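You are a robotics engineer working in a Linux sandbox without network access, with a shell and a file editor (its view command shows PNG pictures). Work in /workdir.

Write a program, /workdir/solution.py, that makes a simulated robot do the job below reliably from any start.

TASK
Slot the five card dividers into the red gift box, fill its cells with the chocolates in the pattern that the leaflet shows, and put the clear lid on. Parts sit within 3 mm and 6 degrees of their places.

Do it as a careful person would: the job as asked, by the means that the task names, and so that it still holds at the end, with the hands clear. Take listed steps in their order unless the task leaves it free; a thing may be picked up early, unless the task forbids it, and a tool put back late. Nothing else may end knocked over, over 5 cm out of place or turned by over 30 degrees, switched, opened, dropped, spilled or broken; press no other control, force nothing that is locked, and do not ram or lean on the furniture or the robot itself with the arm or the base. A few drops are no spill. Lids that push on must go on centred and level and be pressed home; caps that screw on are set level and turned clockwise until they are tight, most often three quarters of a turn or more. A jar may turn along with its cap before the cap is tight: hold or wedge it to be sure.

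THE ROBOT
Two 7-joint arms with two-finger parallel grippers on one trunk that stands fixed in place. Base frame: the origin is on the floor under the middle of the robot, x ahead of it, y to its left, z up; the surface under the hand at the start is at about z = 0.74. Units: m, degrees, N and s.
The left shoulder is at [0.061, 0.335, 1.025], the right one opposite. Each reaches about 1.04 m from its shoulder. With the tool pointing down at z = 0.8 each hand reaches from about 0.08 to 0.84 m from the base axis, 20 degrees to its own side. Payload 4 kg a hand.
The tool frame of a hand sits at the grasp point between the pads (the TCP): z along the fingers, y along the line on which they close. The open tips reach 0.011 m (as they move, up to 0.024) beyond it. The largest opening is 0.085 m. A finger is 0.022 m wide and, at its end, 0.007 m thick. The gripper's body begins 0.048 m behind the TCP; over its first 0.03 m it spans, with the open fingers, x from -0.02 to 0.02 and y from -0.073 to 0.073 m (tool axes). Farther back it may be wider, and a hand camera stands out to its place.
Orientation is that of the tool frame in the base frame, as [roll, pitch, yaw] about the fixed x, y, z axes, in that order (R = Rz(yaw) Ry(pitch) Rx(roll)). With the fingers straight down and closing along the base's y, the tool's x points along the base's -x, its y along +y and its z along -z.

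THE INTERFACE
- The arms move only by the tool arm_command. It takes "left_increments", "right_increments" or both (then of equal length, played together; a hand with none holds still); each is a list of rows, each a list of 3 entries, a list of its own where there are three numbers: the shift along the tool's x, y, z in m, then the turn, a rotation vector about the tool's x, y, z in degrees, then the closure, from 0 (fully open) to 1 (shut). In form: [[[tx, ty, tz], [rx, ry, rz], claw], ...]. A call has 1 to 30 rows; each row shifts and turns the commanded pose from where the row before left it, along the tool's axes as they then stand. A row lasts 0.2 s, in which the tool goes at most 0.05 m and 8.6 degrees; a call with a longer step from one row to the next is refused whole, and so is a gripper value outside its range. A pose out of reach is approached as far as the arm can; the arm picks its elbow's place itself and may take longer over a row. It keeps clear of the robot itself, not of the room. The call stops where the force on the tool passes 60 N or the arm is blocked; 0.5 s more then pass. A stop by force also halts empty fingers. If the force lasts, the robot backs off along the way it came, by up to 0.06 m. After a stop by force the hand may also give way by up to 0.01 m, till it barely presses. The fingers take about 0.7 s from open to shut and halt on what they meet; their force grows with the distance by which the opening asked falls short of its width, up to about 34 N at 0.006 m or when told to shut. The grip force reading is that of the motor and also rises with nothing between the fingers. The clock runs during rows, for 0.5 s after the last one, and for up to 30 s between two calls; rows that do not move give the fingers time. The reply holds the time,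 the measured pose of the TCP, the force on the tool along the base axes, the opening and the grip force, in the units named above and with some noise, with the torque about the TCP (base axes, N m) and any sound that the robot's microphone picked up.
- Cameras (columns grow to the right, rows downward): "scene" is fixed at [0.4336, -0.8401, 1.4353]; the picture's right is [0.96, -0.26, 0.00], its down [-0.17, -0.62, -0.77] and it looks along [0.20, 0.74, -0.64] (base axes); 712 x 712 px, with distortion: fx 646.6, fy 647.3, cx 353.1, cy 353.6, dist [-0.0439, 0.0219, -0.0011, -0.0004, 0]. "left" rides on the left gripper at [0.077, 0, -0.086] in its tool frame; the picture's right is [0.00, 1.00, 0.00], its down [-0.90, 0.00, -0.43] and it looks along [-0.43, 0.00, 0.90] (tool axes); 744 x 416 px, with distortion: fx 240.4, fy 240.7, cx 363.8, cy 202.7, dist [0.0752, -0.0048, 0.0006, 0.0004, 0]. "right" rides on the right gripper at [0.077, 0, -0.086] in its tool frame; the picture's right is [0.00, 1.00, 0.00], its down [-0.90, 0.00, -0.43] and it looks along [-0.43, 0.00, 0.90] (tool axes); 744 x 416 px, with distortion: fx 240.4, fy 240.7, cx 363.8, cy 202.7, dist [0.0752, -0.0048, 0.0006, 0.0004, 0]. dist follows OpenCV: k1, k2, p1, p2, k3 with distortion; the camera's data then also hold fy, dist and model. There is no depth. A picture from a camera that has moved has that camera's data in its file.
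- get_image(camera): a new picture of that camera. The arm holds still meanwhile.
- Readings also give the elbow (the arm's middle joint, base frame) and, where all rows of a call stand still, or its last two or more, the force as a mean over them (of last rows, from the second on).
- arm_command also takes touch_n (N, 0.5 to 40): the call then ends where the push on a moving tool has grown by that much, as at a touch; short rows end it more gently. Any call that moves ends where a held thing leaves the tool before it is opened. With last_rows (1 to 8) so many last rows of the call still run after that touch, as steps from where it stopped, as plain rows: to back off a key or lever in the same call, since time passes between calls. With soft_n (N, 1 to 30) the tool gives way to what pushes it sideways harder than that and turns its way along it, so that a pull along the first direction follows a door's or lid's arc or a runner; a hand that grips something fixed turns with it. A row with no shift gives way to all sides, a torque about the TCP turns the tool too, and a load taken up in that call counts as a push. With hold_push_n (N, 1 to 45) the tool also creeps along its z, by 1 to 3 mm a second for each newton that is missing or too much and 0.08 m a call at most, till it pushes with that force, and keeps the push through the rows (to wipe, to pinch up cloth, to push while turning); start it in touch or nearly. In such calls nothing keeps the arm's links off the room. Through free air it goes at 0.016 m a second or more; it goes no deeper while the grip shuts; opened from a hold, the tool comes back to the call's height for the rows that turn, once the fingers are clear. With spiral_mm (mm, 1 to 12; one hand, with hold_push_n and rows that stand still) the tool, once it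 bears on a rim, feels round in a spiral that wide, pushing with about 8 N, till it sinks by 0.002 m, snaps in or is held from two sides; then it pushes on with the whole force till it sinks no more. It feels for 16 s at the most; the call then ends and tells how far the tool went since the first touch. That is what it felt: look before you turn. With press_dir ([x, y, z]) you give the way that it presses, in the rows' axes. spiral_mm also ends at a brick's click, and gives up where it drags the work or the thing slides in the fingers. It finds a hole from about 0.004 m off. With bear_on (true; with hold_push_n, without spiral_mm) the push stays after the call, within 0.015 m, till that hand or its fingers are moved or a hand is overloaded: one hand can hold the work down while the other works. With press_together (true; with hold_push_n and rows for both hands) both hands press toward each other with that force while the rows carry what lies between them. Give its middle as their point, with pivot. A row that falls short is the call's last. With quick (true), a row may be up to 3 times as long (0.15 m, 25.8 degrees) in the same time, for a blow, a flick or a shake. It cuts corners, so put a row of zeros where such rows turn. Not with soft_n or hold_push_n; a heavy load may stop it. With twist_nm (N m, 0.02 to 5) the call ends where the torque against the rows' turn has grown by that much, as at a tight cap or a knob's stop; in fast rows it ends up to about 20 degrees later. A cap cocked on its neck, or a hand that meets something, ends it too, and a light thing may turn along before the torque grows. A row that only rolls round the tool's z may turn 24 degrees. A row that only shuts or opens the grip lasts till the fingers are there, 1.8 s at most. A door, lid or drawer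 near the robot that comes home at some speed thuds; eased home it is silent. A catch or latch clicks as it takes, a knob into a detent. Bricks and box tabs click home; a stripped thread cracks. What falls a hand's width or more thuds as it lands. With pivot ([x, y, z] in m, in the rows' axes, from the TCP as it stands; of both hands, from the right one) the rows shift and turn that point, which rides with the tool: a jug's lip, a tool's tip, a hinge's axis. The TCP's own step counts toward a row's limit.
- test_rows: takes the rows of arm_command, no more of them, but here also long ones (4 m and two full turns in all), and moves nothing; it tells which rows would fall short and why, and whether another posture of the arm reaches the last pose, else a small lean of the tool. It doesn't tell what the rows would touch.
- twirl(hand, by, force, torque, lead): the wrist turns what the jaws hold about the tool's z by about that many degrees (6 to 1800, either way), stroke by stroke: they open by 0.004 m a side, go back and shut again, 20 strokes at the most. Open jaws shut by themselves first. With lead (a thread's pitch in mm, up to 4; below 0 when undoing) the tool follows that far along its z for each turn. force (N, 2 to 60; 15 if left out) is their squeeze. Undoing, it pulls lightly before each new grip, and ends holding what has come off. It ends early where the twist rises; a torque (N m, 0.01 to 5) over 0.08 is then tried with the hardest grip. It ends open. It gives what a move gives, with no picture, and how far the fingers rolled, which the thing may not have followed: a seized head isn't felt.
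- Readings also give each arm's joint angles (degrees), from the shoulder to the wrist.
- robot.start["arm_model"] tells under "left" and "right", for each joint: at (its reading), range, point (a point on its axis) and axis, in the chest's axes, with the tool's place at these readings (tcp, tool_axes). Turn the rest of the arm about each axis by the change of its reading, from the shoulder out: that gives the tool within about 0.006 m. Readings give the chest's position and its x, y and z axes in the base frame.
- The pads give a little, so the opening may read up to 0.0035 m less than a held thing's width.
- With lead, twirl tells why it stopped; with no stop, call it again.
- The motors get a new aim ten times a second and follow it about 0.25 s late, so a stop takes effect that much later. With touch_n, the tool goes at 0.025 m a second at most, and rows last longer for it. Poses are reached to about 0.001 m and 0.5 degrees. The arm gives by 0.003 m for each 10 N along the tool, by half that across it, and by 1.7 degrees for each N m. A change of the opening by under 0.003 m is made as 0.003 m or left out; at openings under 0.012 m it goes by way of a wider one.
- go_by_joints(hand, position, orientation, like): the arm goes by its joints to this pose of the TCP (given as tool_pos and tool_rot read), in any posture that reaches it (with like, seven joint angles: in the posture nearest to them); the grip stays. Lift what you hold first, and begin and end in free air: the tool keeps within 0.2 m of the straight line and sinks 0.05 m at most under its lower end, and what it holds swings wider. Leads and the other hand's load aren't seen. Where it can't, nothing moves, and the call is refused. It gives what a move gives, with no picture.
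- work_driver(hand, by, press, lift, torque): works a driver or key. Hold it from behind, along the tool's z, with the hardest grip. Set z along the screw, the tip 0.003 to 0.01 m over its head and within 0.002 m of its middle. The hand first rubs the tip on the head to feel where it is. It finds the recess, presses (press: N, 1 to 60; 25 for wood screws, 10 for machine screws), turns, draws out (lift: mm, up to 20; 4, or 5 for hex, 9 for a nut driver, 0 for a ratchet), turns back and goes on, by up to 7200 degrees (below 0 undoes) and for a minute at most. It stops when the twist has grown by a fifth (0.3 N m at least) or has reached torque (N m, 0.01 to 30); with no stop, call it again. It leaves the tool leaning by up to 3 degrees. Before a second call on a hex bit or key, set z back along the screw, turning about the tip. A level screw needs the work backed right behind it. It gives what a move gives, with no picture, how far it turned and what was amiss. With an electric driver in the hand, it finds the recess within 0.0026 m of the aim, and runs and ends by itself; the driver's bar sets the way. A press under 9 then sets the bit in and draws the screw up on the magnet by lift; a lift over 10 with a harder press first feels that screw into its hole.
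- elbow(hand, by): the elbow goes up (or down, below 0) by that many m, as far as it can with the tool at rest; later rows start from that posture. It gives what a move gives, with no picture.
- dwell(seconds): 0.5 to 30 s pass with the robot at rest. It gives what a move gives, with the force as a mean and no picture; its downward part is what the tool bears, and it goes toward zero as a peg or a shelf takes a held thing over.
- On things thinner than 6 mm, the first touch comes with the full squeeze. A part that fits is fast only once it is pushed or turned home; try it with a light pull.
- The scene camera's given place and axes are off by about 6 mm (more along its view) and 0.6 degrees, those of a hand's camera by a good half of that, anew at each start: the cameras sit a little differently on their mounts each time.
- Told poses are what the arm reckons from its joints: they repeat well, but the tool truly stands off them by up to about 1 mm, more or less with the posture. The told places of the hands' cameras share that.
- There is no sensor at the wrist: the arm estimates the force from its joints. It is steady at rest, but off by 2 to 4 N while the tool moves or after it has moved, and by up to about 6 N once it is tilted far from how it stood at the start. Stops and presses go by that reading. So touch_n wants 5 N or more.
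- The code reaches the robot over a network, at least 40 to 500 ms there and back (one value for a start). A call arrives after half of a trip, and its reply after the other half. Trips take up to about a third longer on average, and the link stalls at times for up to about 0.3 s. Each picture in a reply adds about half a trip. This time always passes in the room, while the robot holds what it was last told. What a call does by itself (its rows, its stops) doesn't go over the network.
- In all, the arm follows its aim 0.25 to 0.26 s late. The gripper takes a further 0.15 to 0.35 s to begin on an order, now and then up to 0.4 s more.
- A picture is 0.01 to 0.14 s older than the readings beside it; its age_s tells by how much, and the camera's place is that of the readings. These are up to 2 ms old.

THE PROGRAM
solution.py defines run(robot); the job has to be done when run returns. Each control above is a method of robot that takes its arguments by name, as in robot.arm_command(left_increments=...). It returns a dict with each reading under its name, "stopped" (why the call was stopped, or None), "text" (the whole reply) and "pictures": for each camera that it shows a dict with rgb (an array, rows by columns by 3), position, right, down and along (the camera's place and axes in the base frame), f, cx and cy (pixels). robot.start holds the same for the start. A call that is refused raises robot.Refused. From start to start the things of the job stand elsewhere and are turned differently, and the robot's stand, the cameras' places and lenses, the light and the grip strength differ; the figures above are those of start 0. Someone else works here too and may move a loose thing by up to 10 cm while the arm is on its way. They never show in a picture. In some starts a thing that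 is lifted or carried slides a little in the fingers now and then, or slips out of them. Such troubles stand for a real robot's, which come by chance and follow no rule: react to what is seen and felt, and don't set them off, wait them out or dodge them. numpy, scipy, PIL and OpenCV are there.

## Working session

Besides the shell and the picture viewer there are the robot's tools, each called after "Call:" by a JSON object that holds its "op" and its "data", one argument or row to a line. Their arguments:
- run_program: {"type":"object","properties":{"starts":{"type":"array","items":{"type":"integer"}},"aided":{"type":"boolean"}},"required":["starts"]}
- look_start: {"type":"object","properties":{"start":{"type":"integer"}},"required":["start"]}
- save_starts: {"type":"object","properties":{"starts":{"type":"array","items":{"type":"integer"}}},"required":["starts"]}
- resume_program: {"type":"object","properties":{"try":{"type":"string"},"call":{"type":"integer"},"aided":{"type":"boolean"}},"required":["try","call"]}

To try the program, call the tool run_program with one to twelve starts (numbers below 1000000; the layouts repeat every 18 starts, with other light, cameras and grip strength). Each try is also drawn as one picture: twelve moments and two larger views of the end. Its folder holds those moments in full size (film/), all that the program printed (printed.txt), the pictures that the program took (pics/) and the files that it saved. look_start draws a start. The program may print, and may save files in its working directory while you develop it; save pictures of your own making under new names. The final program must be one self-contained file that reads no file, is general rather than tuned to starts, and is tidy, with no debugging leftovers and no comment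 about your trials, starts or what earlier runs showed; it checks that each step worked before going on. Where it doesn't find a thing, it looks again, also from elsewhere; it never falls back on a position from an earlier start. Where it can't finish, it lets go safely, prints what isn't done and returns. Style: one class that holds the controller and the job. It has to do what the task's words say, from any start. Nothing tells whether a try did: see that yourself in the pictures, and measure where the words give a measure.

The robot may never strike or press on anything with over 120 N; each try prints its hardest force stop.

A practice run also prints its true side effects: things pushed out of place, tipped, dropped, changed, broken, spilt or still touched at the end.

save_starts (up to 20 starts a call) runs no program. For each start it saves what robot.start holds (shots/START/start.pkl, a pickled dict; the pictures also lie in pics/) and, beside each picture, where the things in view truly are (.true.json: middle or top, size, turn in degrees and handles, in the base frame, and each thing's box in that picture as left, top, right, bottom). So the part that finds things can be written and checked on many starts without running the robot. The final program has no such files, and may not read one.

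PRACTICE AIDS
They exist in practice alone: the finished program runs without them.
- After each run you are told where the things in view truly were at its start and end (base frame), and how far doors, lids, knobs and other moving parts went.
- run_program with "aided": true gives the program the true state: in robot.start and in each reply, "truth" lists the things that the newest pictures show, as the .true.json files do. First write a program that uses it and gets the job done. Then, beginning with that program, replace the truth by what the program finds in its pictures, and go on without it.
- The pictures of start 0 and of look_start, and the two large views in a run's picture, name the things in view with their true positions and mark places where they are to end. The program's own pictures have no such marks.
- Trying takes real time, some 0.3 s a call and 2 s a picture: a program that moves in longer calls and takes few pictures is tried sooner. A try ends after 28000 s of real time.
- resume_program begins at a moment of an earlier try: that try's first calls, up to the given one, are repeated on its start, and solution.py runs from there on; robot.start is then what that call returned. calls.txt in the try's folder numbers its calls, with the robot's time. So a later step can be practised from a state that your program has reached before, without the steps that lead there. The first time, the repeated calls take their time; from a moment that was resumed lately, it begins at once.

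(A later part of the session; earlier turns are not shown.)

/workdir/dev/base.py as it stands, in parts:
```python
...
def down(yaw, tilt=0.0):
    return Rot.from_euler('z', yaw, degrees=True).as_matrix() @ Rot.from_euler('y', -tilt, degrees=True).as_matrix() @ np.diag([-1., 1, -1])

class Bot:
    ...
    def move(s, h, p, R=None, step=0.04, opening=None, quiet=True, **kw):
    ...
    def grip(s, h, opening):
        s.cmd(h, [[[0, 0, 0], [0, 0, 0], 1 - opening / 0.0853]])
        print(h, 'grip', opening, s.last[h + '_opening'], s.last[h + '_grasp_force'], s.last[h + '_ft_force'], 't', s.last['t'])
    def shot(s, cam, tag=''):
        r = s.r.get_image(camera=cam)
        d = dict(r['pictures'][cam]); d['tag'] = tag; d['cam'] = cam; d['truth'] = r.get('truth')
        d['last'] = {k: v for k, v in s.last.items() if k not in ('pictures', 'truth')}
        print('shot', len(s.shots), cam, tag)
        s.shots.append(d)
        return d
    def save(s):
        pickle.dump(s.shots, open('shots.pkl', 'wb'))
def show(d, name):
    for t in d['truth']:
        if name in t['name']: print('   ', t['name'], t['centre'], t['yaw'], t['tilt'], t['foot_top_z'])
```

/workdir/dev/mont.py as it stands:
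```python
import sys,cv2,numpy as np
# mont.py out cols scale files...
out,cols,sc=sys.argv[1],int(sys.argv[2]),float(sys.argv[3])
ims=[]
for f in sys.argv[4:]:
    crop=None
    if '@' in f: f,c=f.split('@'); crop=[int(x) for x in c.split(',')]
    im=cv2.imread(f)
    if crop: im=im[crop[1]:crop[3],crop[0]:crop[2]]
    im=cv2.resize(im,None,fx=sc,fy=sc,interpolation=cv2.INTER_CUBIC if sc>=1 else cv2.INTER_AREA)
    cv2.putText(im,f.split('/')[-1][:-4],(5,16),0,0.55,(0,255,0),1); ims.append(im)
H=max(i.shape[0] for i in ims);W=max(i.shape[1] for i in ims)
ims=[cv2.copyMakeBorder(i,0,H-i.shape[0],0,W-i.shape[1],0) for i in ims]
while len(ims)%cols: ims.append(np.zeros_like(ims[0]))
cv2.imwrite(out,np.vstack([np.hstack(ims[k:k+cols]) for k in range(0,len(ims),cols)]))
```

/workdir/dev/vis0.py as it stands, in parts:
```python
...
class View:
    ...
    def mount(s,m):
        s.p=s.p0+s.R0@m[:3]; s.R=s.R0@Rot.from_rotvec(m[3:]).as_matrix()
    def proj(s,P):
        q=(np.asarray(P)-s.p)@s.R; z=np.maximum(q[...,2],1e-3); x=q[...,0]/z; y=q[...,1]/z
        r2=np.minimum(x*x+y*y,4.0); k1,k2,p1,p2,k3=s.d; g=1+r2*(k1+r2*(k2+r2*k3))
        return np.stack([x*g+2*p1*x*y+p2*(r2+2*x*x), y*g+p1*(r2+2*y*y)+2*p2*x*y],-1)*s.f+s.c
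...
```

View /workdir/v/b.png

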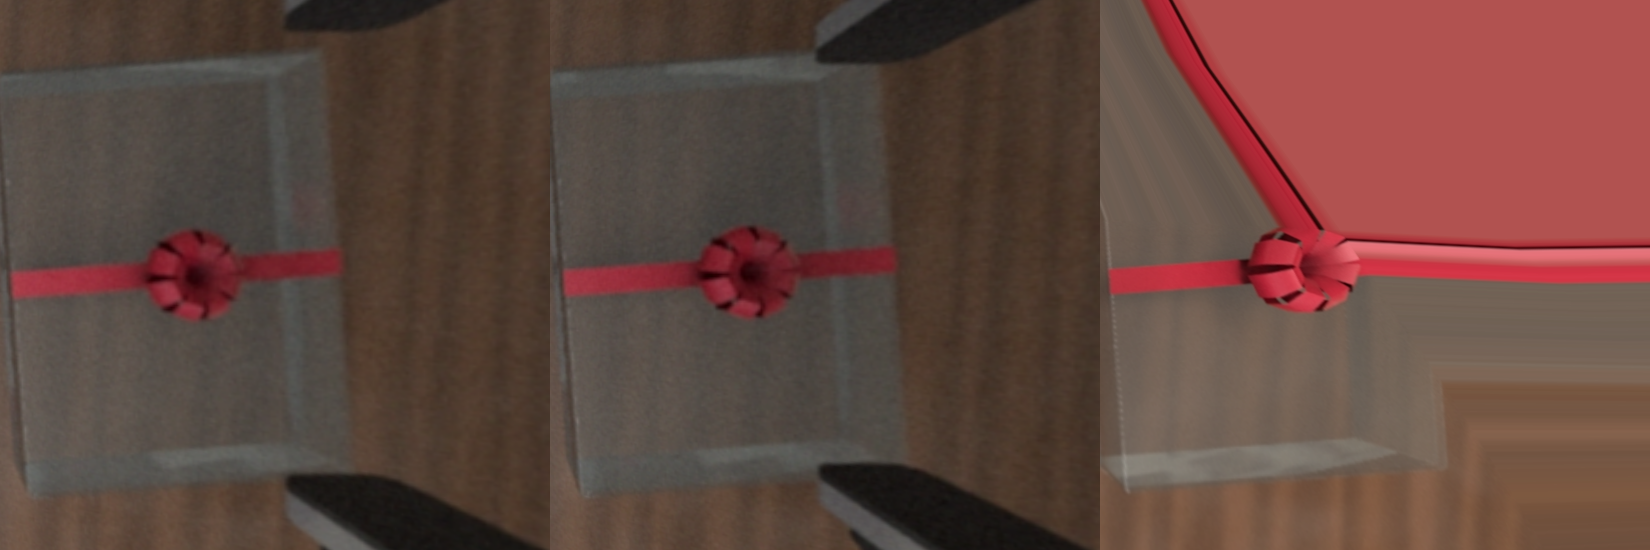

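```bash
cd /workdir; tail -2 runs/006_start0/calls.txt; cat > dev/e5.py <<'EOF'
def run(robot):
    b = Bot(robot)
    L = 'left'; Rr = 'right'
    b.move(Rr,[0.55,-0.15,0.9],down(-45),opening=0.085)
    for name,c,z,yaw in [('dark',(0.636,-0.22),0.752,-5),('gold',(0.527,-0.073),0.74,0),('white',(0.759,-0.172),0.74,20),('pink',(0.602,-0.398),0.74,-30)]:
        d=np.array([np.cos(np.radians(yaw)),np.sin(np.radians(yaw))])
        t=np.array(c)+d*0.05
        if name=='white': t=np.array(c)+d*0.04
        b.move(Rr,[*t,0.85],down(yaw,30))
        b.move(Rr,[*t,0.795 if name in('dark','gold','white') else 0.78],quiet=False)
        b.shot(Rr,name+' side')
        b.move(Rr,[*t,0.85])
    b.move(Rr,[0.5,-0.2,0.9],down(-30))
    b.move(Rr,[0.4,-0.4,1.0],down(-60))
    lid=np.array([0.781,0.168]); B=np.array([0.574,0.037])
    b.move(L,[0.6,0.25,0.9],down(184,-10),opening=0.06)
    b.move(L,[*lid,0.86],down(184,-15),quiet=False); b.shot(L,'lid above')
    b.move(L,[lid[0]-0.005,lid[1],0.83]); b.shot(L,'lid near')
    b.move(L,[lid[0]-0.005,lid[1],0.785],step=0.003,touch_n=5)
    p=b.aim[L][0]
    b.move(L,p+[0,0,0.0025],quiet=False)
    b.grip(L,0.0)
    b.move(L,p+[0,0,0.06],step=0.015,quiet=False); b.shot(L,'lid held')
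    R=down(91,-15); off=np.array([0,0.005])
    b.move(L,[*(B+off),p[2]+0.06],R,step=0.025,quiet=False)
    b.move(L,[*(B+off),p[2]+0.04],quiet=False); b.shot(L,'lid over box'); b.shot('scene')
    b.move(L,[*(B+off),p[2]-0.005],step=0.003,touch_n=6)
    for k in range(4):
        b.move(L,b.aim[L][0]-[0,0,0.002],quiet=False)
    b.move(L,b.aim[L][0]+[0,0,0.006],quiet=False)
    b.grip(L,0.05)
    b.move(L,b.aim[L][0]+[0,0,0.06]); d=b.shot(L,'lid on'); show(d,'lid'); show(d,'box'); b.shot('scene')
    b.save()
EOF
cat dev/base.py dev/e5.py > solution.py
```

```text
111 157.8 s arm_command
112 157.8 s get_image
```

Call:
{"op": "resume_program", "data": {
  "try": "runs/006_start0",
  "call": 132,
  "aided": true
}}

```text
refused: call: 1 to 112 in that try
```

Call:
{"op": "resume_program", "data": {
  "try": "runs/006_start0",
  "call": 112,
  "aided": true
}}

```text
start 0: the program ran to its end; ended at 209 s after 43 calls; force stops 0; side effects: none; picture: runs/007_start0/film.png
truly, at the start (base frame, m): red gift box middle [0.578, 0.036, 0.751], turned 180.0 degrees; long card divider middle [0.621, 0.327, 0.756], turned -98.0 degrees; long card divider middle [0.558, 0.335, 0.756], turned -98.0 degrees; short card divider middle [0.494, 0.344, 0.756], turned -98.0 degrees; short card divider middle [0.526, 0.34, 0.756], turned -98.0 degrees; short card divider middle [0.589, 0.331, 0.756], turned -98.0 degrees; dark chocolate middle [0.464, -0.36, 0.752], turned 159.0 degrees; dark chocolate middle [0.599, -0.319, 0.764], turned 15.0 degrees; dark chocolate middle [0.741, -0.057, 0.752], turned 70.0 degrees; dark chocolate middle [0.636, -0.22, 0.764], turned 30.0 degrees; raspberry chocolate middle [0.659, -0.368, 0.751], turned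 -161.0 degrees; raspberry chocolate middle [0.739, -0.319, 0.751], turned -47.0 degrees; raspberry chocolate middle [0.602, -0.398, 0.751], turned 58.0 degrees; raspberry chocolate middle [0.521, -0.313, 0.763], turned -77.0 degrees; white truffle middle [0.759, -0.172, 0.752], turned -136.0 degrees; white truffle middle [0.537, -0.409, 0.752], turned -176.0 degrees
truly, at the end (base frame, m): red gift box middle [0.574, 0.039, 0.751], turned -179.0 degrees; long card divider middle [0.575, 0.019, 0.752], turned 1.0 degrees; long card divider middle [0.574, 0.059, 0.752], turned 1.0 degrees; short card divider middle [0.534, 0.038, 0.752], turned -89.0 degrees; short card divider middle [0.615, 0.04, 0.752], turned -88.0 degrees; short card divider middle [0.574, 0.039, 0.752], turned -89.0 degrees; dark chocolate middle [0.515, 0.077, 0.756], turned 133.0 degrees; dark chocolate middle [0.599, -0.319, 0.764], turned 15.0 degrees; dark chocolate middle [0.741, -0.057, 0.752], turned 70.0 degrees; dark chocolate middle [0.636, -0.22, 0.764], turned 30.0 degrees; raspberry chocolate middle [0.659, -0.368, 0.751], turned -161.0 degrees; raspberry chocolate middle [0.739, -0.319, 0.751], turned -47.0 degrees; raspberry chocolate middle [0.602, -0.398, 0.751], turned 58.0 degrees; raspberry chocolate middle [0.558, 0.078, 0.755], turned -103.0 degrees; white truffle middle [0.759, -0.172, 0.752], turned -136.0 degrees; white truffle middle [0.597, 0.079, 0.756], turned 157.0 degrees
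.7  1.7] [-0.2 -0.2 -0.1] F [0.4, -0.3, 0.5] [-0.12, 0.02, -0.03] t 166.7 open 0.0847 0.0
shot 1 right gold side
right at [ 0.7975 -0.1588  0.7976] err [ 0.9 -0.5  2.6] [-0.3 -0.2 -0.1] F [0.9, -0.5, 1.9] [0.01, -0.01, 0.08] t 170.6 open 0.0847 0.0
shot 2 right white side
right at [ 0.6457 -0.4236  0.7819] err [ 0.4 -0.6  1.9] [-0.4 -0.1 -0.1] F [0.1, -0.1, 1.5] [0.17, 0.05, -0.1] t 175.1 open 0.0843 0.0
shot 3 right pink side
left at [0.7807 0.1687 0.8586] err [-0.3  0.7 -1.4] [0.3 0.4 0.1] F [-1.3, 0.2, -1.5] [-0.24, -0.38, 0.06] t 186.1 open 0.0598 0.1
shot 4 left lid above
shot 5 left lid near
  stopped stopped in row 15 (left hand): the force on the tool changed by as much as was asked; the 
left at [0.7769 0.1687 0.7928] err [0.9 0.7 7.8] [ 0.  -0.1  0. ] F [0.0, -0.6, -1.5] [0.18, -0.17, 0.05] t 191.6 open 0.0598 0.3
left at [0.7748 0.1679 0.7939] err [-1.2 -0.1 -1.4] [ 0.  -0.1  0. ] F [-0.2, 0.8, -2.4] [-0.4, -0.17, 0.12] t 193.1 open 0.0598 0.1
left grip 0.0 0.032 34.1 [-0.5, 0.0, 2.0] t 194.5
left at [0.7752 0.1691 0.8517] err [-0.8  1.1 -1.1] [0.2 0.2 0.1] F [-0.1, -1.6, -3.1] [0.14, -0.26, 0.12] t 195.8 open 0.032 33.8
shot 6 left lid held
left at [0.5734 0.0426 0.8519] err [-0.6  0.6 -0.9] [-0.2  0.3  0. ] F [0.9, 0.2, -1.0] [-0.13, 0.05, 0.24] t 199.0 open 0.032 33.8
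left at [0.5736 0.0422 0.8318] err [-0.4  0.2 -1. ] [-0.2  0.2  0. ] F [1.0, -0.1, -1.0] [-0.18, 0.12, 0.23] t 199.8 open 0.032 33.9
shot 7 left lid over box
shot 8 scene 
  stopped stopped in row 13 (left hand): the force on the tool changed by as much as was asked; the 
left at [0.5732 0.0424 0.8013] err [-0.8  0.4 13.5] [0.2 0.  0. ] F [-0.7, 0.3, 1.0] [0.04, -0.17, 0.12] t 203.2 open 0.032 33.9
left at [0.5733 0.0423 0.8013] err [-0.7  0.3  2. ] [0.2 0.  0. ] F [-1.6, 1.2, 4.5] [0.0, -0.12, 0.09] t 204.0 open 0.032 33.4
left at [0.5737 0.0421 0.8013] err [-0.3  0.1  4. ] [0.1 0.  0. ] F [-2.5, 1.8, 7.6] [0.02, -0.03, 0.06] t 204.7 open 0.032 33.5
left at [0.5742 0.0418 0.8015] err [ 0.5 -0.3  2.2] [-0.1 -0.  -0.1] F [-3.2, 2.1, 10.0] [-0.06, -0.1, 0.05] t 205.5 open 0.032 34.0
left at [0.5743 0.0418 0.8015] err [ 0.6 -0.3  4.2] [-0.1 -0.  -0.1] F [-3.4, 2.7, 12.6] [-0.1, -0.01, 0.06] t 206.3 open 0.032 33.7
left at [0.5743 0.0418 0.8015] err [ 0.  0. -6.] [0. 0. 0.] F [-0.8, 1.0, 3.6] [-0.18, -0.18, 0.05] t 207.0 open 0.032 33.9
left grip 0.05 0.0503 0.0 [-0.3, -0.2, 1.2] t 208.2
shot 9 left lid on
    red gift box [0.574, 0.039, 0.751] -179.0 0 [0.74, 0.762]
shot 10 scene
```

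```bash
cd /workdir; grep extra runs/007_start0/printed.txt; cat > dev/dump.py <<'EOF'
import pickle,cv2,sys
S=pickle.load(open(sys.argv[1]+'/shots.pkl','rb'))
for i,s in enumerate(S): cv2.imwrite(f'v/s{i}.png',s['rgb'][...,::-1])
EOF
python3 dev/dump.py runs/007_start0
python3 dev/mont.py v/a.jpg 2 1.1 v/s5.png v/s6.png v/s7.png v/s9.png;python3 dev/mont.py v/b.jpg 4 2.5 v/s0.png@280,100,460,290 v/s1.png@280,100,460,290 v/s2.png@280,100,460,290 v/s3.png@280,100,460,290 v/s8.png@220,230,400,390 v/s10.png@220,230,400,390
```

```text
(no output)
```

View /workdir/v/a.jpg

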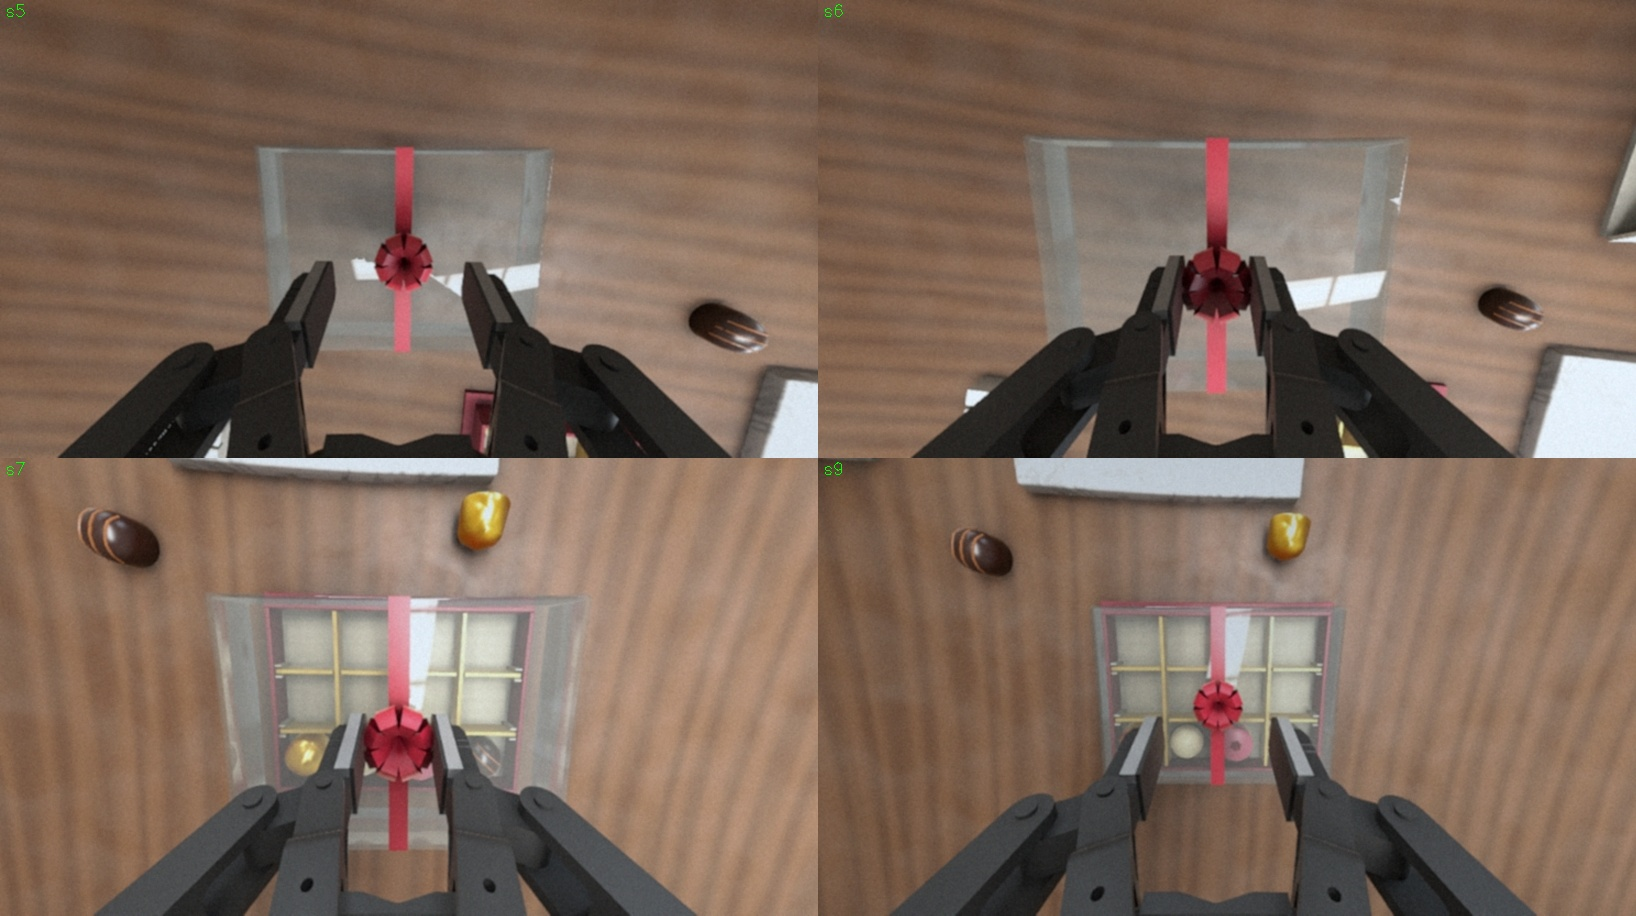

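View /workdir/v/b.jpg

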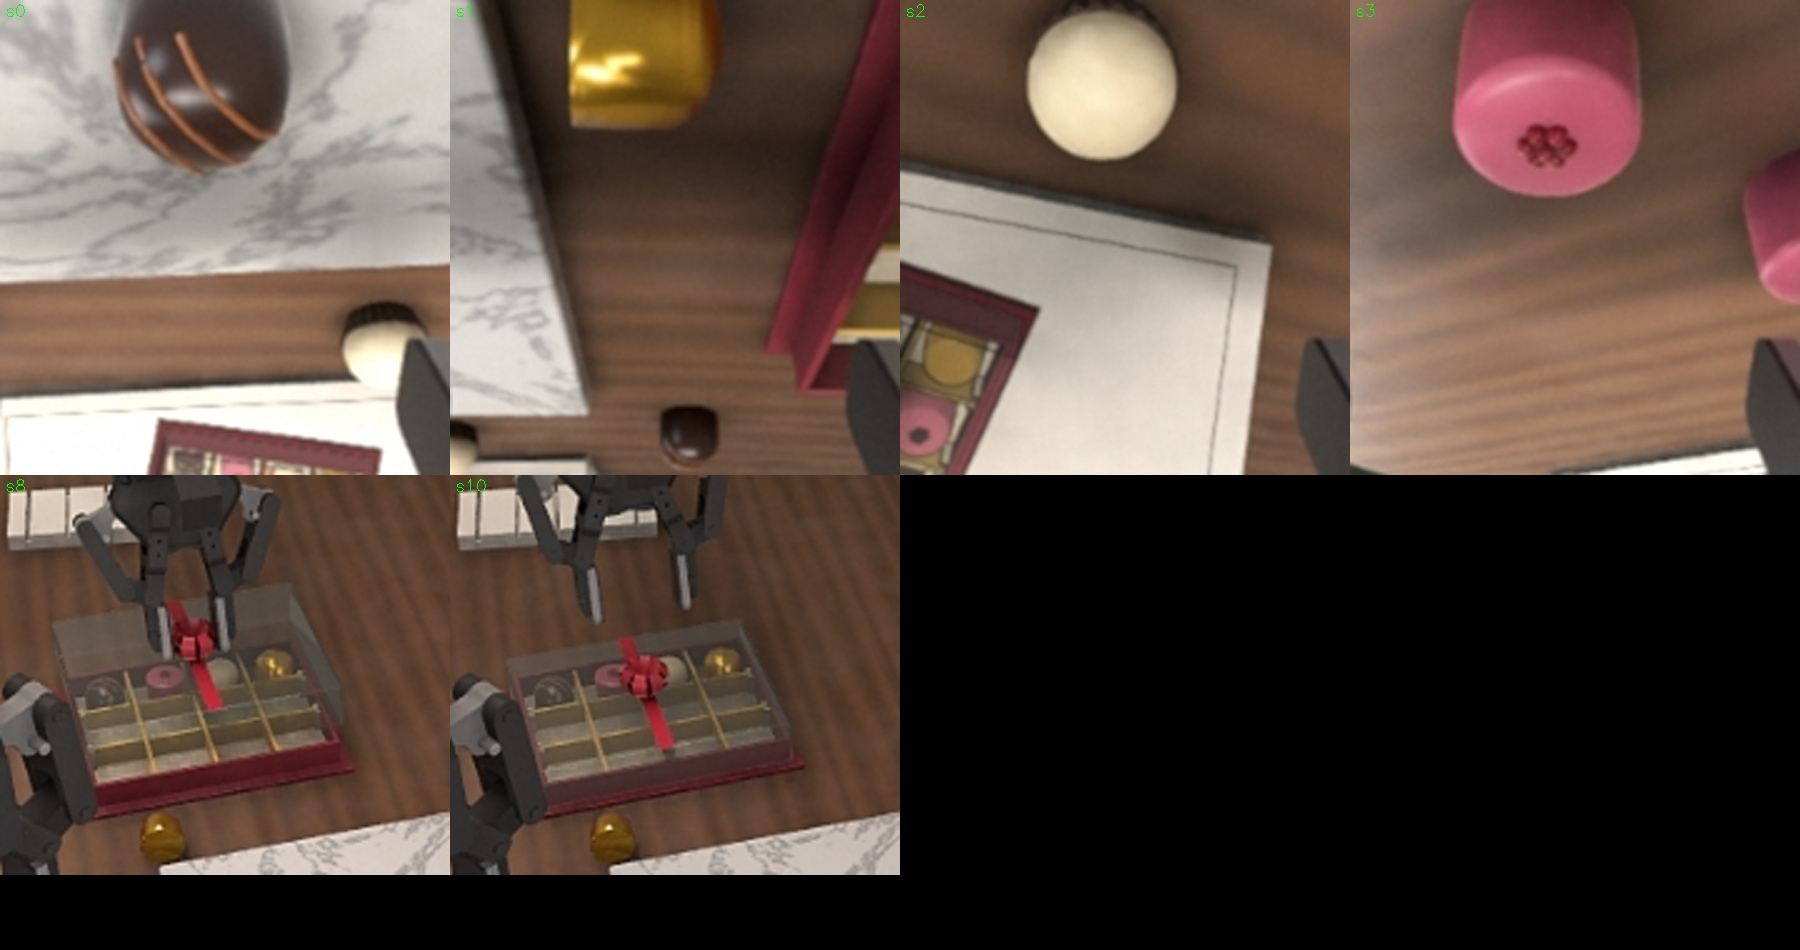

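```bash
cd /workdir; cat > dev/prof.py <<'EOF'
import sys; sys.path.insert(0,'dev')
from vis0 import *
S=pickle.load(open('runs/007_start0/shots.pkl','rb')); S2=pickle.load(open('runs/006_start0/shots.pkl','rb')); S3=pickle.load(open('runs/002_start0/shots.pkl','rb'))
mr=np.load('v/mount0_right.npy')[:6]
def dome(r,z0,h,p=2): t=np.linspace(0,np.pi/2,9); return [(r,0)]+list(zip(r*np.cos(t).clip(0)**(2/p),z0+(h-z0)*np.sin(t)**(2/p)))
PR=dict(dark=dome(13.7,12,23.5),gold=dome(13.3,13,24,2.6),pink=[(13.5,0),(13.5,18.5),(12,20.3)],white=[(11,0),(13.7,8.5)]+[(13*np.cos(t),11+13*np.sin(t)) for t in np.linspace(0,np.pi/2,8)])
def cloud(n,c,ax=(0,0,1)):
    a=np.linspace(0,2*np.pi,48,endpoint=False); P=np.array([[r*np.cos(t),r*np.sin(t),z-12] for r,z in PR[n] for t in a])*1e-3
    R=Rot.align_vectors([ax],[[0,0,1]])[0].as_matrix(); return P@R.T+c
ims=[]
for s,n,c,ax in [(S[0],'dark',(0.636,-0.22,0.764),(0,0,1)),(S3[12],'dark',(0.599,-0.319,0.764),(0,0,1)),(S[1],'gold',(0.527,-0.073,0.7533),(0,1,0)),(S3[13],'gold',(0.46,-0.165,0.752),(0,0,1)),(S[2],'white',(0.759,-0.172,0.752),(0,0,1)),(S[0],'white',(0.759,-0.172,0.752),(0,0,1)),(S[3],'pink',(0.602,-0.398,0.752),(0,0,1)),(S3[12],'pink',(0.521,-0.313,0.764),(0,0,1))]:
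    v=View(s); v.mount(mr); q=v.proj(cloud(n,c,ax)); m=v.proj(np.array(c)); half=max(np.ptp(q,axis=0))*0.7; k=225/half
    M=np.array([[k,0,225-k*m[0]],[0,k,225-k*m[1]]]); im=cv2.warpAffine(v.rgb,M,(450,450),flags=cv2.INTER_CUBIC)
    h=cv2.convexHull((q*k+M[:,2]).astype(np.int32)); cv2.polylines(im,[h],True,(0,255,0),1); ims.append(im)
cv2.imwrite('v/a.jpg',np.vstack([np.hstack(ims[:4]),np.hstack(ims[4:])])[...,::-1])
EOF
python3 dev/prof.py
```

```text
(no output)
```

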